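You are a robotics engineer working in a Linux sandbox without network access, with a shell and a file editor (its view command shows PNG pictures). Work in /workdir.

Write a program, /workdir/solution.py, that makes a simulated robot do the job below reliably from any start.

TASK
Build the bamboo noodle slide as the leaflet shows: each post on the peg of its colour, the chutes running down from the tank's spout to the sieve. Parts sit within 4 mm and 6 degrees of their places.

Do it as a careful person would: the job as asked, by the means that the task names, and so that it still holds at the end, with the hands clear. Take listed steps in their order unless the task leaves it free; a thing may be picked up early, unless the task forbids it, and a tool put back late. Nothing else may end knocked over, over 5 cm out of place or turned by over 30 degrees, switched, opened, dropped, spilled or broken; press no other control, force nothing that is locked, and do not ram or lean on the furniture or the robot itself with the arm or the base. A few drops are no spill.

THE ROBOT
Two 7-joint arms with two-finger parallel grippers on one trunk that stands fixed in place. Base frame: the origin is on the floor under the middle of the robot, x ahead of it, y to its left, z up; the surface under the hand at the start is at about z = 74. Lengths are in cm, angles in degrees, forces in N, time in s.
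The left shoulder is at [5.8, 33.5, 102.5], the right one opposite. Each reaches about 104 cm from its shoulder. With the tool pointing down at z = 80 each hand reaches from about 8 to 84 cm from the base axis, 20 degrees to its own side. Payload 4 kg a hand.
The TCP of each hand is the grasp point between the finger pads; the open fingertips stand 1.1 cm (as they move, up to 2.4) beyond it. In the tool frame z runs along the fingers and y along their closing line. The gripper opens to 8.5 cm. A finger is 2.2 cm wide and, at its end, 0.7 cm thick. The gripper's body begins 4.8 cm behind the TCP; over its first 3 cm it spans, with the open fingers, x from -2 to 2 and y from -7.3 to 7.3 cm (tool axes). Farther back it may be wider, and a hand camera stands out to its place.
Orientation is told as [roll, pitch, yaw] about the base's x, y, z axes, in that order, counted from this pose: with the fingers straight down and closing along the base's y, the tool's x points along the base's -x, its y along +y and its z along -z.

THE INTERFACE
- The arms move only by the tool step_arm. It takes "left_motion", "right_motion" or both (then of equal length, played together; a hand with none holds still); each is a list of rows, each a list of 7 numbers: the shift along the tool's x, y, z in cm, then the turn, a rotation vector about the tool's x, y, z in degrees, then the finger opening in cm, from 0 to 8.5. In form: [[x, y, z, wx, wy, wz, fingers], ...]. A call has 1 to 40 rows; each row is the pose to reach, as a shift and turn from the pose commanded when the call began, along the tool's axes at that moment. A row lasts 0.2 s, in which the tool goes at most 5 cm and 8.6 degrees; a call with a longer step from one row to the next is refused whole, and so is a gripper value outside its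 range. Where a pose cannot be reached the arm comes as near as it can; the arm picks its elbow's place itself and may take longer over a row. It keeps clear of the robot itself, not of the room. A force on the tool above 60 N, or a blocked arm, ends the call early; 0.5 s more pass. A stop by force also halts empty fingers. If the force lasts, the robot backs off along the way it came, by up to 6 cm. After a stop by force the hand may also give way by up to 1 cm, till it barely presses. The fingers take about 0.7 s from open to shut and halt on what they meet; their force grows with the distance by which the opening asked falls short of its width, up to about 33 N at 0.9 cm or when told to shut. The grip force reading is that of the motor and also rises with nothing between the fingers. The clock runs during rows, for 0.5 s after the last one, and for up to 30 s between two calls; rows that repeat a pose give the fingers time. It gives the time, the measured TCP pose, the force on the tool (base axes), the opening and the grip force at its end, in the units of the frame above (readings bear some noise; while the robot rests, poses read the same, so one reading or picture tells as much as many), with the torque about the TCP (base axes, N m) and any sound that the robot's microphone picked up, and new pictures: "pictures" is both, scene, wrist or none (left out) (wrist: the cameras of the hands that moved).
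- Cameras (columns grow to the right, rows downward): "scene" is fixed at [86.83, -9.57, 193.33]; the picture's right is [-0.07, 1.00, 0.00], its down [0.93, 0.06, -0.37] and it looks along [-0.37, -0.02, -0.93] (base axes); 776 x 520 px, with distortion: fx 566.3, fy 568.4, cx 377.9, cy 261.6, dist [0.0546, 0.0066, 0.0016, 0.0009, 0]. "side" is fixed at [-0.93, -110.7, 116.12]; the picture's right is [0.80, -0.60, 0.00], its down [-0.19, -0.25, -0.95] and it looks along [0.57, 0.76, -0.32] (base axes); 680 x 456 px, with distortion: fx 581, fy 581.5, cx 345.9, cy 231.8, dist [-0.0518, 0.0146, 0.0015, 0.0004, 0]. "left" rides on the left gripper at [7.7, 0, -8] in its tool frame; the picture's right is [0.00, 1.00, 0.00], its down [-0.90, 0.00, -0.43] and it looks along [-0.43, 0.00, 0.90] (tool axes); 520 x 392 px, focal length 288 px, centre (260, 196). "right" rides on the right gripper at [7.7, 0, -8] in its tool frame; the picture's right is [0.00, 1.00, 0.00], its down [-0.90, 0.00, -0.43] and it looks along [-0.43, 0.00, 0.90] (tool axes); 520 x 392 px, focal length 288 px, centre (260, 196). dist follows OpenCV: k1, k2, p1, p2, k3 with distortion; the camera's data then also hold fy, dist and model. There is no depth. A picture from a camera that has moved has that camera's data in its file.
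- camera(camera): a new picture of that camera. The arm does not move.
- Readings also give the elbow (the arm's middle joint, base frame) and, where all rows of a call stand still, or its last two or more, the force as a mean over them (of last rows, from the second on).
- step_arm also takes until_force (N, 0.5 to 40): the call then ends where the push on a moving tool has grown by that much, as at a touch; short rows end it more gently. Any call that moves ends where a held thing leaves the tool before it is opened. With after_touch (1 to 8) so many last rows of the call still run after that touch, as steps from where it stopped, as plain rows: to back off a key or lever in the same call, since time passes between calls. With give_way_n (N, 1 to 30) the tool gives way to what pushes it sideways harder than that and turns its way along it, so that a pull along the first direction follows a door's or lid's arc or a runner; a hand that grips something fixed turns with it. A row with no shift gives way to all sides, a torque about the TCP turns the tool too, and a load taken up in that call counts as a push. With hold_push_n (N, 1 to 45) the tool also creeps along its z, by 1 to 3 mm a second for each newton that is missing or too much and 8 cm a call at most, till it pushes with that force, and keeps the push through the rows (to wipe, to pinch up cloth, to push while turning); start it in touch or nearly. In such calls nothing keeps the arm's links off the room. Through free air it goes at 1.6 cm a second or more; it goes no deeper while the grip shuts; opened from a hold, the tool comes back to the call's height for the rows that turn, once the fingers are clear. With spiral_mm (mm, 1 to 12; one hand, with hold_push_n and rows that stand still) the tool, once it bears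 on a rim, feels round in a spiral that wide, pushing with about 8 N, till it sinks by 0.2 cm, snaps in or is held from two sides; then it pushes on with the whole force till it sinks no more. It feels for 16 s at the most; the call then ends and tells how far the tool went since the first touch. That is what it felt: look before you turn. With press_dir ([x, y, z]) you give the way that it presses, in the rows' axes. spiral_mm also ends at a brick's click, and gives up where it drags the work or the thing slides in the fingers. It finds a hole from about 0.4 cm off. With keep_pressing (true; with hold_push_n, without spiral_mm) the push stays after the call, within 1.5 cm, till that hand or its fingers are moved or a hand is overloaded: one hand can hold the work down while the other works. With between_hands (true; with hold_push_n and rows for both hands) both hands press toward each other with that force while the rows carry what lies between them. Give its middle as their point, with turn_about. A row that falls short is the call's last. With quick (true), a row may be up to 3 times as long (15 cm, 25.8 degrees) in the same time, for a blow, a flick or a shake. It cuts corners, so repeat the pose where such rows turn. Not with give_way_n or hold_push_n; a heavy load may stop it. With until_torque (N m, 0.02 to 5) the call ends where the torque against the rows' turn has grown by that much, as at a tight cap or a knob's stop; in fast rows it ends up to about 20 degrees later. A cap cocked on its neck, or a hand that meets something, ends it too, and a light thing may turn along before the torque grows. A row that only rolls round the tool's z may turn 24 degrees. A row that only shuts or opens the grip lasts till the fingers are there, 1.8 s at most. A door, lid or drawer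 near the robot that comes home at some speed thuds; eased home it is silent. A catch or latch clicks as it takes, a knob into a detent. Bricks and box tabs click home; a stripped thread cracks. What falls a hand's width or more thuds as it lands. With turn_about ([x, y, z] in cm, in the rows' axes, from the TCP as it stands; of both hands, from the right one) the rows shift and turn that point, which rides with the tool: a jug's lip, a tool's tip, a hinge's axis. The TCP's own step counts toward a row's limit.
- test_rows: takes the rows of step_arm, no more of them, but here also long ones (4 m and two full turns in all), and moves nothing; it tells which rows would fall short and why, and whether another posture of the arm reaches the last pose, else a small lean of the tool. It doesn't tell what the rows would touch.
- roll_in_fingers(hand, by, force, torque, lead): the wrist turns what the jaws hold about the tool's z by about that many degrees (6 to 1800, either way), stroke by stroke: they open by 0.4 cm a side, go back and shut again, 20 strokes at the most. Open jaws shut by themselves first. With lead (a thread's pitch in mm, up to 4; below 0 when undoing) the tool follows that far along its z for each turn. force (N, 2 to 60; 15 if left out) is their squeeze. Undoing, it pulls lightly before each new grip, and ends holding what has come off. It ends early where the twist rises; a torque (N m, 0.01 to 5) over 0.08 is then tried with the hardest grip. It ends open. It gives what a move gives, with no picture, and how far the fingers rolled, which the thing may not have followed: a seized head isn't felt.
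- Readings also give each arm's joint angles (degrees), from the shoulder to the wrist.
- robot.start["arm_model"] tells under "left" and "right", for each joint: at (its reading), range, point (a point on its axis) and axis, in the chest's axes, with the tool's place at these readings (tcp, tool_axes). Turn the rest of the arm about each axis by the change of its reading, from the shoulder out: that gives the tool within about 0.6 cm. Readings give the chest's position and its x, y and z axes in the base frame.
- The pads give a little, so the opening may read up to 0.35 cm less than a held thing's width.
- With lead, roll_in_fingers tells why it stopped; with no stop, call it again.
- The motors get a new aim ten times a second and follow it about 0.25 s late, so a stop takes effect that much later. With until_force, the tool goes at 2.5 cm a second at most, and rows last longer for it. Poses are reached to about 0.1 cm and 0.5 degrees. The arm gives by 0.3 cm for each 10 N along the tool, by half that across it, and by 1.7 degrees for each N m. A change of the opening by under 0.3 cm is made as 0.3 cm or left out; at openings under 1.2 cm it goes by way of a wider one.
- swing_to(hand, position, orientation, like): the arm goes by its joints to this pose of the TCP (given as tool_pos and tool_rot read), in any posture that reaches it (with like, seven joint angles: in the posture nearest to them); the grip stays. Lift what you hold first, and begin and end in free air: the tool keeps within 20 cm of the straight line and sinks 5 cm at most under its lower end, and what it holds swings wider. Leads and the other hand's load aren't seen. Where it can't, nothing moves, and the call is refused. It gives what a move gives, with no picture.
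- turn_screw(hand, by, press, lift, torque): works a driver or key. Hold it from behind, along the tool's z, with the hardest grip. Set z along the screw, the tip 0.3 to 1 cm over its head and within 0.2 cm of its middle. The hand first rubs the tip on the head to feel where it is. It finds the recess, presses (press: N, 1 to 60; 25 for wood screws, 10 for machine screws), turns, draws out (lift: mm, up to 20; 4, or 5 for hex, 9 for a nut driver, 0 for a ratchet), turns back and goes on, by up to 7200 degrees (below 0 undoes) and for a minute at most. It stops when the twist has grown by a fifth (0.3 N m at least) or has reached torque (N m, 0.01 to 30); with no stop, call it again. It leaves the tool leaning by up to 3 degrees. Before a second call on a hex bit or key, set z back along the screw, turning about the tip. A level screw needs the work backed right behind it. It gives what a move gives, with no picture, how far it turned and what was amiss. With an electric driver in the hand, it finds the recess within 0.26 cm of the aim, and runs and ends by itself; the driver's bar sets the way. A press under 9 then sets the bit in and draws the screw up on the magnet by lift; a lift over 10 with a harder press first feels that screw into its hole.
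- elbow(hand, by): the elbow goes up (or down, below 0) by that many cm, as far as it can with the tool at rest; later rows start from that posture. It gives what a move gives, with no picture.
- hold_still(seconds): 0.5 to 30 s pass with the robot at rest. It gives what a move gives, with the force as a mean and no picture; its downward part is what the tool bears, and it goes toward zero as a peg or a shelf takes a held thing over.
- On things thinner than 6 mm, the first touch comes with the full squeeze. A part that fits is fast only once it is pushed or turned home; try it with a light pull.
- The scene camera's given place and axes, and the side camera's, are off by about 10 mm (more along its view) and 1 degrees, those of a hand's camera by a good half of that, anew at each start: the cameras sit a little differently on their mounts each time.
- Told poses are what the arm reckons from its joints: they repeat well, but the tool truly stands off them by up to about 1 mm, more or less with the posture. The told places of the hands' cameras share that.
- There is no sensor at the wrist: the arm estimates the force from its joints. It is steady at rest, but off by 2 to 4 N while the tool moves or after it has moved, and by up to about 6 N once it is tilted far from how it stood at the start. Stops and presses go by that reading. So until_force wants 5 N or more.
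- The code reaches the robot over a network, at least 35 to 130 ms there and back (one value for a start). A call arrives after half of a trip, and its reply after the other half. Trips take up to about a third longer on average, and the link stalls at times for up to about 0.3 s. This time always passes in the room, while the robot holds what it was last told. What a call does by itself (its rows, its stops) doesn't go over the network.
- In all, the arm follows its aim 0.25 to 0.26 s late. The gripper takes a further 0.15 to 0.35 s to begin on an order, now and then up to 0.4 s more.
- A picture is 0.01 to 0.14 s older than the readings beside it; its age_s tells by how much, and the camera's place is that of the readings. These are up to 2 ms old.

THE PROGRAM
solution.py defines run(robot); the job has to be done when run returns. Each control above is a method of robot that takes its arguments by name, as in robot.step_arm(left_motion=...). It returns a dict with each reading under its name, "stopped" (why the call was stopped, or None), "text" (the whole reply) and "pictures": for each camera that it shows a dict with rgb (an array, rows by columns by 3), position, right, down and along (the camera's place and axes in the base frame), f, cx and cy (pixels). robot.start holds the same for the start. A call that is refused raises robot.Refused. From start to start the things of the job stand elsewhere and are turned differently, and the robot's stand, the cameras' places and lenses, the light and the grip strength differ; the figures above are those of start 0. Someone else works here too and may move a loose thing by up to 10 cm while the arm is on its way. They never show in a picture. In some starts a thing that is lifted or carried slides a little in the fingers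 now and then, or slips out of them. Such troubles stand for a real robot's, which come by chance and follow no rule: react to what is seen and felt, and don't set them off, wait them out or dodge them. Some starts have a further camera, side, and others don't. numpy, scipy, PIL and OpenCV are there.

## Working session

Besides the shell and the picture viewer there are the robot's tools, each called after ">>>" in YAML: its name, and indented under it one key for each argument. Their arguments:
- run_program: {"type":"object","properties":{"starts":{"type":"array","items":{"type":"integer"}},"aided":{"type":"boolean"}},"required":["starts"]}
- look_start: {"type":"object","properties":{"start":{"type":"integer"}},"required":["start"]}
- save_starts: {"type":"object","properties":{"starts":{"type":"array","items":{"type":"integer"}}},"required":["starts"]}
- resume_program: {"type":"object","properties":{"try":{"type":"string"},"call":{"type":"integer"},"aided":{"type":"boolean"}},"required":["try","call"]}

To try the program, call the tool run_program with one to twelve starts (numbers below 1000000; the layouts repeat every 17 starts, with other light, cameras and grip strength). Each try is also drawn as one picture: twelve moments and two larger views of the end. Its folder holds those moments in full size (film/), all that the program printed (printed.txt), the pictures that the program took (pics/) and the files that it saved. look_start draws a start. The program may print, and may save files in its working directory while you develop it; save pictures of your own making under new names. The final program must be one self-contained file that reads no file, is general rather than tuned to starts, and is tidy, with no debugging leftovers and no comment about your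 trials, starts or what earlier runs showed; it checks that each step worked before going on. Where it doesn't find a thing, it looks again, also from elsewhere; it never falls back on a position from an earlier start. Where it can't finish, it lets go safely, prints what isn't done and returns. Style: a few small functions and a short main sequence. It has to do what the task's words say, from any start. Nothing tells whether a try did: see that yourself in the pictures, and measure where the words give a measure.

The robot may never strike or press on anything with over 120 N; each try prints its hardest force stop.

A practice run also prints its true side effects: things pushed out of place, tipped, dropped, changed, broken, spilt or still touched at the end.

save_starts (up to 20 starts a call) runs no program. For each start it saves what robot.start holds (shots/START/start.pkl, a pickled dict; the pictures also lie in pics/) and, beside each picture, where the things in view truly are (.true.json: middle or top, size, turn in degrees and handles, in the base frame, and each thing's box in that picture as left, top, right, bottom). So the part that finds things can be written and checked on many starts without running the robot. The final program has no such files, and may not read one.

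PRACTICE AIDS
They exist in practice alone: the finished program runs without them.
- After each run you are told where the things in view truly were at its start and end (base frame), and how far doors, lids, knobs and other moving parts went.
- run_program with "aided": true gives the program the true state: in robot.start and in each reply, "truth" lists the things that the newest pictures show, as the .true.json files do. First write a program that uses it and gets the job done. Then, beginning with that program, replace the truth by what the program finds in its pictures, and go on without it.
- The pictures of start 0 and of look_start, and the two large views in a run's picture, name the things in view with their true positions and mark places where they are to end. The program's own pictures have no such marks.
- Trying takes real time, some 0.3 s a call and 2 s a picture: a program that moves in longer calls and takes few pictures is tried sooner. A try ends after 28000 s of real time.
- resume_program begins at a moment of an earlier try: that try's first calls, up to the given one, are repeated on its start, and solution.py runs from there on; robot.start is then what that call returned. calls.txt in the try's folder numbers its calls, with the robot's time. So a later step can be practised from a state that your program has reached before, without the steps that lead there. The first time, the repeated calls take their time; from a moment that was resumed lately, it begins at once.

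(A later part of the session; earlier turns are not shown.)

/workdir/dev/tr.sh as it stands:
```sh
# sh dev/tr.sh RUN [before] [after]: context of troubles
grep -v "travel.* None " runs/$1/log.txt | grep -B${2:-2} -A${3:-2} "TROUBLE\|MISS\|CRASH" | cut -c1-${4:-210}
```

```bash
cd /workdir; sh dev/tr.sh 027_start32 14 30 220 | head -90
```

```text
[247 576s] grasp None 1.78 1.78 41.8 [ 0.06 -0.07 -0.11 -0.    0.1   0.01]
[250 584s] load #78 0.47 [-0.03 -0.1  -0.    0.14 -0.71  0.07] 1.78 lid [ 56.77 -14.6  102.23] yaw 179.5 tilt 0.9 
[250 584s] site #79 0.45 [-0.07  0.09 -0.    0.   -0.    0.06] base [ 52.52 -28.92  75.71] yaw -90.4 tilt 0.0 
[250 584s] support #80 0.57 [-0.02 -0.02 -0.    0.   -0.   -0.28] tank [ 60.77 -17.67  94.6 ] yaw -89.9 tilt 0.0 
[252 589s] touch True -0.15 [0.4 1.1 0. ] [ 0.04  0.03 -0.15 -0.24 -0.39 -0.03]
[255 593s] placed #81 16 0.64 [ 0.09 -0.02 -0.   -0.    0.   -0.  ] [ 0.09 -0.02 -0.  ] lid [ 60.85 -16.87  99.29] yaw 179.6 tilt 0.0 
[255 593s] STEP 17
[255 593s] plan 17 left 2.7 spout [69.73 10.63 74.57] yaw -158.5 tilt 90.0 [ 69.95  10.08  76.82 -14.01  -5.36 111.48] [ 59.65 -23.05  95.97 -15.66 -29.3   86.02] False
[258 603s] measure #82 0.7 [-0.04 -0.   -0.    0.   -0.    0.54] spout [69.69 10.63 74.57] yaw -158.0 tilt 90.0 
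[260 607s] grasp None 1.19 1.2 41.4 [ 0.01  0.03 -0.05  0.02 -0.05 -0.05]
[263 614s] load #83 0.49 [ 0.13 -0.01 -0.08  0.02 -1.82 -0.09] 1.19 spout [ 53.66 -21.18  95.37] yaw 3.6 tilt 91.5 
[263 614s] site #84 0.51 [-0.07  0.09  0.   -0.    0.    0.  ] base [ 52.45 -28.83  75.71] yaw -90.4 tilt 0.0 
[263 614s] support #85 0.34 [ 0.12  0.09  0.   -0.    0.    0.29] tank [ 60.82 -17.48  94.6 ] yaw -89.7 tilt 0.0 
[264 618s] travel left [ 59.72 -25.49  95.89] stopped in row 7 (left hand): the held thing left the tool; the commanded pose is now the measured one [ 0.19 -0.03 -4.32 -0.22 -0.11  0.26] [59.  49.4 19.2 48.9 -4.8 51.  46
[264 618s] TROUBLE 17 the left hand was stopped on its way
[272 646s] search 0.03 spout [ 73.18 -43.42  76.62] yaw -172.3 tilt 84.7 
[301 703s] search 0.09 spout [ 73.62 -44.5   75.69] yaw 96.1 tilt 84.7 
[301 703s] TROUBLE 17 no spout is to be seen
[329 758s] search 0.0 spout [ 72.38 -41.46  74.58] yaw -6.3 tilt 95.2 
[329 758s] TROUBLE 17 no spout is to be seen
[359 817s] search 0.0 spout [ 73.89 -11.89  75.07] yaw 125.9 tilt 88.8 
[359 817s] TROUBLE 17 no spout is to be seen
[388 874s] search 0.01 spout [ 74.81 -41.6   75.13] yaw 172.0 tilt 89.2 
[388 874s] TROUBLE 17 no spout is to be seen
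[417 930s] search 0.0 spout [ 72.8  -41.31  75.21] yaw 174.7 tilt 88.8 
[417 930s] TROUBLE 17 no spout is to be seen
[445 984s] search 0.0 spout [ 74.   -44.5   74.97] yaw 82.5 tilt 90.0 
[445 984s] TROUBLE 17 no spout is to be seen
[475 1041s] search 0.0 spout [ 73.5  -41.5   74.97] yaw 97.5 tilt 90.0 
[475 1041s] TROUBLE 17 no spout is to be seen
[504 1097s] search 0.0 spout [ 74.   -44.5   74.97] yaw 97.5 tilt 90.0 
[504 1097s] TROUBLE 17 no spout is to be seen
[532 1151s] search 0.0 spout [ 72.07 -45.92  75.27] yaw -176.9 tilt 89.2 
[532 1151s] TROUBLE 17 no spout is to be seen
[562 1208s] search 0.0 spout [ 74.39 -12.72  74.98] yaw -47.3 tilt 90.6 
[562 1208s] TROUBLE 17 no spout is to be seen
[590 1263s] search 0.0 spout [ 72.95 -42.24  75.2 ] yaw 171.2 tilt 88.6 
[590 1263s] TROUBLE 17 no spout is to be seen
[591 1269s] cpu 132.400929399
```

```bash
cd /workdir; grep -n -i "tank" runs/027_start36/log.txt | cut -c1-240 | head -30; grep -n "plan 15" -A22 runs/027_start36/log.txt | cut -c1-240 | head -70; cat src/b_parts.py
```

```text
27:[39 94s] search 0.46 tank [44.85 41.97 77.91] yaw 58.9 tilt 0.3 
270:[275 638s] plan 15 left 0.0 tank [44.85 41.97 78.  ] yaw 58.9 tilt 0.0 [ 44.43  41.27  80.96   0.     0.   223.89] [49.98  3.76 97.56  0.   -0.   74.98] False
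273:[279 650s] measure #89 0.59 [-0.08 -0.04  0.    0.   -0.   -0.05] tank [44.77 41.93 78.  ] yaw 58.8 tilt 0.0 
276:[284 663s] load #90 0.49 [-0.04  0.16  0.01  0.13  0.53 -0.42] 5.81 tank [55.4   6.18 97.9 ] yaw -89.4 tilt 0.8 
282:[289 672s] placed #94 15 0.52 [ 0.01  0.05 -0.   -0.    0.    0.35] [ 0.01  0.05 -0.  ] tank [50.03  3.08 94.6 ] yaw -89.8 tilt 0.0 
291:[296 692s] support #98 0.57 [ 0.   -0.01  0.    0.   -0.    0.73] tank [49.93  2.74 94.6 ] yaw -89.4 tilt 0.0 
303:[309 723s] support #103 0.34 [ 0.03  0.01  0.   -0.    0.   -0.78] tank [49.93  3.1  94.6 ] yaw -90.1 tilt 0.0 
310:[315 736s] support #107 0.33 [ 0.04  0.02  0.   -0.   -0.   -1.41] tank [49.93  3.14 94.6 ] yaw -91.5 tilt 0.0 
317:[321 749s] support #111 0.32 [ 0.02  0.01  0.   -0.   -0.    1.56] tank [50.01  3.14 94.6 ] yaw -89.9 tilt 0.0 
324:[327 762s] support #115 0.33 [-0.01  0.01 -0.   -0.   -0.    0.73] tank [49.99  3.17 94.6 ] yaw -89.2 tilt 0.0 
331:[333 775s] support #119 0.35 [-0.02 -0.02  0.   -0.   -0.   -0.67] tank [49.94  3.14 94.6 ] yaw -89.9 tilt 0.0 
338:[339 788s] support #123 0.36 [-0.    0.01 -0.   -0.    0.    0.02] tank [49.94  3.13 94.6 ] yaw -89.9 tilt 0.0 
345:[345 800s] support #127 0.34 [ 0.03  0.02  0.   -0.   -0.    0.01] tank [49.99  3.17 94.6 ] yaw -89.8 tilt 0.0 
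352:[351 813s] support #131 0.35 [ 0.01  0.    0.   -0.    0.    0.92] tank [50.02  3.16 94.6 ] yaw -88.9 tilt 0.0 
369:[370 859s] support #137 0.25 [-0.12 -0.06 -0.    0.   -0.   -0.16] tank [50.09  2.94 94.6 ] yaw -88.9 tilt 0.0 
376:[376 872s] support #141 0.22 [-0.01 -0.   -0.   -0.   -0.   -0.64] tank [50.08  2.94 94.6 ] yaw -89.6 tilt 0.0 
383:[382 884s] support #145 0.24 [-0.    0.   -0.    0.   -0.    0.47] tank [50.09  2.97 94.6 ] yaw -88.5 tilt 0.0 
390:[388 896s] support #149 0.22 [ 0.    0.01 -0.    0.   -0.    0.45] tank [50.12  2.96 94.6 ] yaw -88.5 tilt 0.0 
397:[394 908s] support #153 0.25 [-0.01 -0.01 -0.    0.   -0.   -0.35] tank [50.1   2.94 94.6 ] yaw -89.3 tilt 0.0 
404:[400 920s] support #157 0.26 [-0.02  0.01 -0.   -0.   -0.   -0.42] tank [50.07  2.92 94.6 ] yaw -89.4 tilt 0.0 
411:[406 932s] support #161 0.22 [-0.01 -0.   -0.   -0.   -0.   -0.56] tank [50.07  2.94 94.6 ] yaw -90.0 tilt 0.0 
418:[412 944s] support #165 0.21 [ 0.02 -0.04 -0.    0.   -0.   -0.55] tank [50.1   2.92 94.6 ] yaw -90.0 tilt 0.0 
434:[430 980s] support #171 0.27 [ 0.01 -0.   -0.   -0.   -0.    0.03] tank [50.07  2.96 94.6 ] yaw -89.4 tilt 0.0 
441:[436 993s] support #175 0.25 [ 0.   -0.01 -0.    0.   -0.    0.44] tank [50.1   2.95 94.6 ] yaw -88.9 tilt 0.0 
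448:[442 1005s] support #179 0.27 [ 0.   -0.   -0.    0.   -0.    0.16] tank [50.07  2.95 94.6 ] yaw -89.2 tilt 0.0 
455:[448 1017s] support #183 0.25 [-0.01  0.   -0.   -0.   -0.   -0.05] tank [50.1   2.95 94.6 ] yaw -89.3 tilt 0.0 
462:[454 1030s] support #187 0.25 [ 0.01 -0.01 -0.    0.   -0.    0.08] tank [50.1   2.94 94.6 ] yaw -89.2 tilt 0.0 
469:[460 1042s] support #191 0.26 [ 0.  0. -0.  0. -0. -0.] tank [50.09  2.96 94.6 ] yaw -89.3 tilt 0.0 
476:[466 1054s] support #195 0.26 [ 0.   -0.   -0.    0.   -0.    0.37] tank [50.08  2.96 94.6 ] yaw -88.9 tilt 0.0 
483:[472 1066s] support #199 0.28 [-0.01  0.   -0.   -0.   -0.   -0.19] tank [50.08  2.92 94.6 ] yaw -89.1 tilt 0.0 
270:[275 638s] plan 15 left 0.0 tank [44.85 41.97 78.  ] yaw 58.9 tilt 0.0 [ 44.43  41.27  80.96   0.     0.   223.89] [49.98  3.76 97.56  0.   -0.   74.98] False
271-[276 644s] travel right [ 42. -62. 108.] None [-0.01 -0.06 -0.21  0.3  -0.1   0.2 ] [-69.4  28.8 -53.1  73.1  23.   88.8  19.3]
272-[278 650s] travel left [44.43 41.27 85.46] None [ 0.02  0.    0.07 -0.21 -0.07 -0.21] [  3.   27.1  20.6 113.3 -13.6  41.9 -18.3]
273-[279 650s] measure #89 0.59 [-0.08 -0.04  0.    0.   -0.   -0.05] tank [44.77 41.93 78.  ] yaw 58.8 tilt 0.0 
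274-[281 655s] grasp None 5.81 5.78 26.0 [-0.09  0.02 -0.05  0.21 -0.08  0.24]
275-[283 663s] travel left [ 55.52   6.99 101.01] None [ 0.09  0.06  0.1   0.18  0.26 -0.16] [ 17.5  37.7 -21.1  62.   13.   82.3  68.8]
276-[284 663s] load #90 0.49 [-0.04  0.16  0.01  0.13  0.53 -0.42] 5.81 tank [55.4   6.18 97.9 ] yaw -89.4 tilt 0.8 
277-[284 663s] site #91 0.36 [ 0.    0.07  0.   -0.    0.    0.04] base [42.06 -8.46 75.7 ] yaw -89.4 tilt 0.0 
278-[284 663s] support #92 0.48 [ 0.02  0.   -0.   -0.    0.    0.  ] white post [52.61  3.84 83.6 ] yaw -179.4 tilt 0.0 
279-[284 663s] support #93 0.47 [ 0.03  0.02 -0.   -0.    0.    0.  ] white post [47.41  3.85 83.6 ] yaw -179.4 tilt 0.0 
280-[285 667s] travel left [50.07  3.73 99.82] None [ 0.02  0.04 -0.06 -0.21 -0.11 -0.01] [ 22.1  34.5 -21.8  69.9  13.   78.6  62.6]
281-[286 669s] touch True 0.01 [-0.2  0.3  0.5] [0.09 0.01 0.01 0.21 0.11 0.01]
282-[289 672s] placed #94 15 0.52 [ 0.01  0.05 -0.   -0.    0.    0.35] [ 0.01  0.05 -0.  ] tank [50.03  3.08 94.6 ] yaw -89.8 tilt 0.0 
283-[289 672s] STEP 16
284-[289 672s] plan 16 left 2.7 lid [31.78 41.85 75.45] yaw -179.9 tilt 4.2 [ 32.17  42.14  78.35  -6.84  11.62 194.52] [ 50.17   4.43 102.17 -14.53   3.72 255.64] False
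285-[290 680s] travel left [33.07 42.67 82.72] None [-0.18 -0.06  0.04  0.01  0.06  0.09] [-16.   27.9   8.  121.1  -7.6  44.9  15.2]
286-[291 680s] measure #95 0.7 [-0.13  0.1  -0.17  3.03  2.9   0.07] lid [31.72 41.88 75.29] yaw -179.9 tilt 0.0 
287-[293 684s] grasp None 1.81 1.78 26.4 [ 0.    0.04  0.01  0.12 -0.07  0.05]
288-[295 692s] travel left [ 49.08   2.19 105.16] None [0.03 0.04 0.1  0.13 0.03 0.04] [ 33.5  30.5  12.5  66.8 -21.5  85.3 -81.1]
289-[296 692s] load #96 0.43 [-0.07  0.01 -0.08 -0.15  0.08  0.09] 1.81 lid [ 48.75   1.64 102.28] yaw -134.4 tilt 0.3 
290-[296 692s] site #97 0.4 [-0.11 -0.33  0.    0.    0.   -0.35] base [41.87 -8.74 75.7 ] yaw -89.7 tilt 0.0 
291-[296 692s] support #98 0.57 [ 0.   -0.01  0.    0.   -0.    0.73] tank [49.93  2.74 94.6 ] yaw -89.4 tilt 0.0 
292-[297 695s] travel left [ 50.23   4.06 103.87] None [-0.07 -0.06 -0.04 -0.4  -0.14 -0.31] [ 31.3  31.6  12.7  67.  -21.4  85.2 -78.5]


# ---------------------------------------------------------------- the kit

TABLE_TOP, BASE_TOP, TRAY_TOP = 74.0, 1.6, 0.8
FINGERS_DOWN = turn(y=180)
SPINS = [turn(z=a) for a in range(0, 360, 15)]
PEGS = {RED: [(9.08, -9.08), (-1.92, -9.08)], YELLOW: [(10.5, 6.43), (10.5, -4.57)],
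        BLUE: [(-5.02, 8.24), (5.98, 8.24)], WHITE: [(-12.23, 10.84), (-12.23, 5.64)]}
POST_HEIGHTS = {RED: 4.0, YELLOW: 7.8, BLUE: 11.6, WHITE: 15.0}
CUP_RINGS, TUB_RING = [(-3.82, 0.63), (3.98, -0.37)], (-9.23, -7.57)
SPOUT_HEIGHT = 3.42

Grip = namedtuple("Grip", "T width opening cost firm")


def fingertips(width):
    """How far the fingertips stand beyond the TCP at an opening."""
    return 1.1 + 5.75 * (np.sqrt(1 - ((width / 2 - 0.57) / 5.75) ** 2) - 0.765)


def grips(contact, width, bites, tilts=(0, 15, 30, 45, 60), flips=(0,), gap=0.9, cost=0.0, firm=True):
    """Tool poses that close along the y of a contact frame, from above it or tilted about that y.

    A bite is how far the fingertips reach past the contact. Grips that aren't firm serve only to set a part down.
    """
    return [Grip(contact @ turn(y=tilt) @ turn(z=flip) @ FINGERS_DOWN @ shift(z=bite - fingertips(width)), width,
                 min(width + 2 * gap * share, 8.5), cost + rank + (tilt / 25) ** 2 + 3 * (1 - share), firm)
            for (rank, bite), tilt, flip, share
            in itertools.product(enumerate(bites), sorted({*tilts, *-np.array(tilts)}), flips, (1, 0.5))]


def make_base():
    solids = [Box(shift(z=BASE_TOP / 2), (31.45, 26.25, BASE_TOP), BOARD)]
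    for paint, places in PEGS.items():
        for place in places:
            T = shift(*place, BASE_TOP + 0.01)
            solids.append(Lathe(T, [(1.8, 0, paint), (1.25, 0)]))
            solids.append(Lathe(T, [(0.6, 0, PALE), (0.6, 1.55, PALE), (0.44, 1.8, PALE + FACE), (0, 1.8)]))
    for place, r in [(CUP_RINGS[0], 2.5), (CUP_RINGS[1], 2.5), (TUB_RING, 4.99)]:
        profile = [(r + 0.34, 0, BROWN), (r + 0.34, 0.27, BROWN), (r, 0.27, BROWN), (r, 0)]
        solids.append(Lathe(shift(*place, BASE_TOP), profile))
    return Shape("base", solids, step=0.5)


def make_post(name, band):
    h = POST_HEIGHTS[band]
    profile = [(0, 1.9, BLACK), (0.68, 1.9, BLACK), (0.68, 0, GREEN), (1.19, 0, GREEN), (1.19, 0.5, band),
               (1.24, 0.5, band), (1.24, 1.7, band), (1.19, 1.7, GREEN), (1.19, h, PALE), (0.6, h, PALE + FACE),
               (0.6, h + 0.76, PALE + FACE), (0.45, h + 1, PALE), (0, h + 1)]
    high = grips(shift(z=max(h - 1.8, 2.6)), 2.38, (1.7, 0.8))
    low = [grip for z in 1.9 + (h - 2) * spaced(h - 2, 3) for grip in
           grips(shift(z=z), 2.38, (0.3,), (30, 45, 60), cost=3)]
    lying = [grip for z in h * spaced(h, 1.4) for grip in
             grips(shift(z=z) @ turn(y=90), 2.38, (0.7, 0.3), (0, 25), (0, 180), cost=abs(z / h - 0.5) * 6, firm=False)]
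    return Shape(name, [Lathe(SAME, profile)], [(0, 0), (0, 90)], SPINS, high + low + lying)


def make_chute():
    axis = shift(z=4.27) @ turn(y=4)
    pipe = [(0, -9.5, PALE), (2.1, -9.5, GREEN), (2.1, 9.5, PALE), (1.74, 9.5, PALE + FACE),
            (1.74, -9.1, PALE + FACE), (0, -9.1)]
    solids = [Lathe(axis @ turn(y=90), pipe, half=True), Box(axis @ shift(x=-9.3), (0.4, 3.48, 0.01), PALE)]
    solids += [Box(axis @ shift(y=y), (19, 0.36, 0.01), PALE) for y in (-1.92, 1.92)]
    for x, h in ((-5.5, 2.8), (5.5, 2.05)):
        profile = [(0, 1.3, BLACK), (0.68, 1.3, BLACK), (0.68, 0, GREEN), (1.23, 0, GREEN), (1.23, h, GREEN), (0, h)]
        solids.append(Lathe(shift(x), profile))
    across = [grip for flip in (0, 180) for x, cost in ((-1.6, 0), (-4, 1.5), (4, 3))
              for grip in grips(turn(z=flip) @ shift(x, 0, 4.1), 4.16, (1.5,), (0, 15, 30, 45), gap=0.8, cost=cost)]
    end = grips(axis @ shift(x=-9.3) @ turn(z=90), 0.4, (0.8,), (0, 35, 42), (0, 180), cost=3, firm=False)
    legs = [grip for (x, z), roll in itertools.product(((-5.5, 0.8), (5.5, 0.1)), (79, -79, 130, -130)) for grip in
            grips(shift(x, 0, z) @ turn(x=roll) @ turn(z=90), 2.46, (0.6,), (0,), (0, 180), cost=3, firm=False)]
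    return Shape("chute", solids, [(0, 0), (79, 0), (-79, 0), (180, 0)], grips=across + end + legs,
                 lookalikes=[turn(z=180)])


def make_tank():
    body = [(0, 1.8, GREEN), (2.87, 1.8, GREEN), (2.87, 8, PALE), (2.44, 8, PALE + FACE), (2.44, 2.6, PALE + FACE),
            (0, 2.6)]
    boss = [(0.98, 2.6, COPPER), (0.98, 4.5, COPPER), (0.64, 4.5, BLACK), (0.64, 2.9, BLACK), (0, 2.9)]
    solids = [Lathe(SAME, body), Lathe(shift(z=SPOUT_HEIGHT) @ turn(y=90), boss),
              Box(shift(z=1.62), (2.4, 7.6, 0.36), PALE)]
    solids += [Lathe(shift(y=y), [(0, 0, GREEN), (1.26, 0, GREEN), (1.26, 1.5)]) for y in (-2.6, 2.6)]
    round_about = [grip for spin in SPINS for grip in grips(spin @ shift(z=6.3), 5.78, (1.3, 0.3), (0, 20, 35, 50))]
    toppled = [grip for spin in SPINS for tilt, z in ((85, 5.3), (135, 3.2)) for grip in
               grips(spin @ shift(z=z) @ turn(y=tilt), 5.78, (0.8,), (0,), (0, 180), firm=False)]
    return Shape("tank", solids, [(0, 0), (0, -83), (78, 0), (-78, 0), (180, 0)], grips=round_about + toppled,
                 lookalikes=[turn(z=a) for a in (30, -30, 60, -60, 90, 180)])


def make_lid():
    profile = [(0, 0, PALE), (2.3, 0, PALE), (2.3, 0.6, PALE), (2.9, 0.6, PALE), (2.9, 1.1, PALE), (0.89, 1.1, BROWN),
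               (0.89, 2.58, BROWN), (0, 2.58)]
    knob = grips(shift(z=2.1), 1.78, (0.65, 0.3), (0, 15, 30))
    disc = grips(shift(z=0.85), 5.8, (0.4, 0.1), (0, 15, 30, 45), cost=4)
    toppled = [grip for tilt in (90, 160) for grip in
               grips(shift(z=0.85) @ turn(y=tilt), 5.8, (0.4, 0), (0,), (0, 180), firm=False)]
    return Shape("lid", [Lathe(SAME, profile)], [(0, 0), (0, 38), (0, 145), (0, 180)], SPINS, knob + disc + toppled)


def make_spout():
    profile = [(0, -1, BLACK), (0.38, -1, BLACK), (0.38, -2.6, PALE), (0.48, -2.6, PALE), (0.6, -2.42, PALE),
               (0.6, 2.42, PALE), (0.48, 2.6, PALE), (0.38, 2.6, BLACK), (0.38, 1, BLACK), (0, 1)]
    spins = [spin @ end for spin in SPINS[::2] for end in (SAME, turn(y=180))]
    near_end = [grip for tilt, bites in ((0, (0.38, 0.25)), (15, (0.12,)))
                for grip in grips(shift(z=1.2) @ turn(y=90), 1.2, bites, (tilt,))]
    lengthwise = grips(turn(y=90) @ turn(z=90), 5.2, (0.25, -0.1), (0, 15), cost=3, firm=False)
    return Shape("spout", [Lathe(SAME, profile)], [(0, 90)], spins, near_end + lengthwise)


def make_cup():
    profile = [(0, 0, WHITE), (2.26, 0, CHINA), (2.82, 4.55, WHITE), (2.49, 4.55, CHINA), (1.98, 0.5, CHINA), (0, 0.5)]
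    outside = grips(shift(z=3.6), 5.56, (1.2, 0.3))
    wall = grips(shift(0, 2.6, 4.1) @ turn(x=-7), 0.35, (1.2,), (0, 15), (0, 180), gap=0.6, cost=4)
    toppled = [grip for tilt in (83, 132) for grip in
               grips(shift(z=2.2) @ turn(y=tilt), 5.3, (0.6,), (0,), (0, 180), firm=False)]
    return Shape("cup", [Lathe(SAME, profile)], [(0, 0), (0, 83), (0, 180)], SPINS, outside + wall + toppled)


def make_tub():
    profile = [(0, 0, WOOD), (4.66, 0, WOOD + FACE), (5.01, 4.1, WOOD), (4.38, 4.1, WOOD + FACE), (4.1, 0.7, WOOD),
               (0, 0.7)]
    wall = grips(shift(0, 4.55, 3.1) @ turn(x=-4.7), 0.93, (1.4,), (0, 15, 30), (0, 180))
    return Shape("tub", [Lathe(SAME, profile)], [(0, 0), (180, 0)], SPINS, wall)


def make_sieve():
    profile = [(0, 0, WOOD), (3.1, 0, WOOD), (4.1, 2.38, PALE), (4.78, 2.38, PALE), (4.78, 3.13, PALE),
               (3.84, 3.13, WOOD), (2.8, 0.4, WOOD), (0, 0.4)]
    flange = grips(shift(0, 4.28, 2.8), 1.05, (0.17,), (0, 15), (0, 180), gap=0.7)
    return Shape("sieve", [Lathe(SAME, profile)], [(0, 0), (180, 0)], SPINS, flange)


def make_tray(name, size, studs=()):
    solids = [Box(shift(z=TRAY_TOP / 2), (*size, TRAY_TOP), BROWN)]
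    solids += [Box(shift(x, y, TRAY_TOP + h / 2), (long, wide, h), BROWN) for x, y, long, wide, h in studs]
    return Shape(name, solids, step=0.5)


def make_gripper(width):
    """The fingers and palm as their own camera sees them, a little enlarged."""
    def link(a, b, thick, wide):
        a, b = np.array(a), np.array(b)
        return shift(0, *(a + b) / 2) @ turn(x=-heading((b - a)[::-1])), (wide, thick, norm(b - a) + thick * 0.6)

    y, tip = width / 2, fingertips(width)
    bend = np.arccos((y - 0.57) / 5.75) - np.radians(56.8)
    finger = [(shift(0, y + 0.7, tip - 1.8), (2.6, 1.6, 4.0)), (shift(0, y + 1.55, tip - 4.8), (3.3, 3.2, 2.4)),
              link((1.32, -7.75), (y + 0.75, tip - 4.45), 1.6, 4.2),
              link((y + 2.4, tip - 5.1), (3.06 + 3.17 * np.cos(bend), -8.35 + 3.17 * np.sin(bend)), 1.7, 3.1)]
    boxes = [Box(side @ T, size, BLACK) for T, size in finger for side in (SAME, turn(z=180))]
    return Shape("gripper", boxes + [Box(shift(z=-7.7), (4.3, 7.8, 6.2), BLACK)], step=4)


BASE, CHUTE, TANK, LID, SPOUT = make_base(), make_chute(), make_tank(), make_lid(), make_spout()
CUP, TUB, SIEVE = make_cup(), make_tub(), make_sieve()
POSTS = {band: make_post(f"{name} post", band)
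         for name, band in (("white", WHITE), ("blue", BLUE), ("yellow", YELLOW), ("red", RED))}
STUDS = [(x, y, 0.8, 0.8, 1.1) for x in (5, 11.8) for y in (-9.3, -3.1, 3.1, 9.3)]
TRAYS = [make_tray("post tray", (30, 25), STUDS + [(-11.9, y, 2.5, 0.5, 0.8) for y in (5.3, 8.9)]),
         make_tray("chute tray", (30, 26))]
PAGE = turn(y=30)
LEAFLET = Shape("leaflet", [Box(PAGE @ shift(0.1, 0, 15.6), (0.2, 42, 30), WHITE)], step=0.7)

# A step puts a shape at a pose on the base. It goes in along a way for a depth; its anchors are the points of
# earlier steps' parts that carry it, and it follows them by a share of their offset.
Step = namedtuple("Step", "shape T depth anchors way share", defaults=((), -UP, 1))


def leaflet_steps():
    """The steps in the leaflet's order."""
    def add(*fields):
        steps.append(Step(*fields))
        return len(steps) - 1

    def stand(band):
        return [(add(POSTS[band], shift(*peg, BASE_TOP), 1.8), (0, 0, POST_HEIGHTS[band] + 0.8)) for peg in PEGS[band]]

    def bridge(shape, band, tops, yaw):
        T = shift(*np.mean(PEGS[band], axis=0), BASE_TOP + POST_HEIGHTS[band]) @ turn(z=yaw)
        return add(shape, T, 1.0, tops)

    steps = []
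    tub = add(TUB, shift(*TUB_RING, BASE_TOP), 0.3)
    for ring in CUP_RINGS:
        add(CUP, shift(*ring, BASE_TOP), 0.3)
    add(SIEVE, steps[tub].T @ shift(z=1.78), 2.4, [(tub, (0, 0, 4.1))], -UP, 0.5)
    red, yellow = stand(RED), stand(YELLOW)
    bridge(CHUTE, RED, red, 180)
    bridge(CHUTE, YELLOW, yellow, -90)
    blue, white = stand(BLUE), stand(WHITE)
    bridge(CHUTE, BLUE, blue, 0)
    tank = bridge(TANK, WHITE, white, 0)
    add(LID, steps[tank].T @ shift(z=7.4), 0.6, [(tank, (0, 0, 8))])
    add(SPOUT, steps[tank].T @ shift(5.6, 0, SPOUT_HEIGHT) @ turn(y=90), 1.5,
        [(tank, (x, 0, SPOUT_HEIGHT)) for x in (3, 4.5)], (-1, 0, 0))
    return steps


STEPS = leaflet_steps()
```

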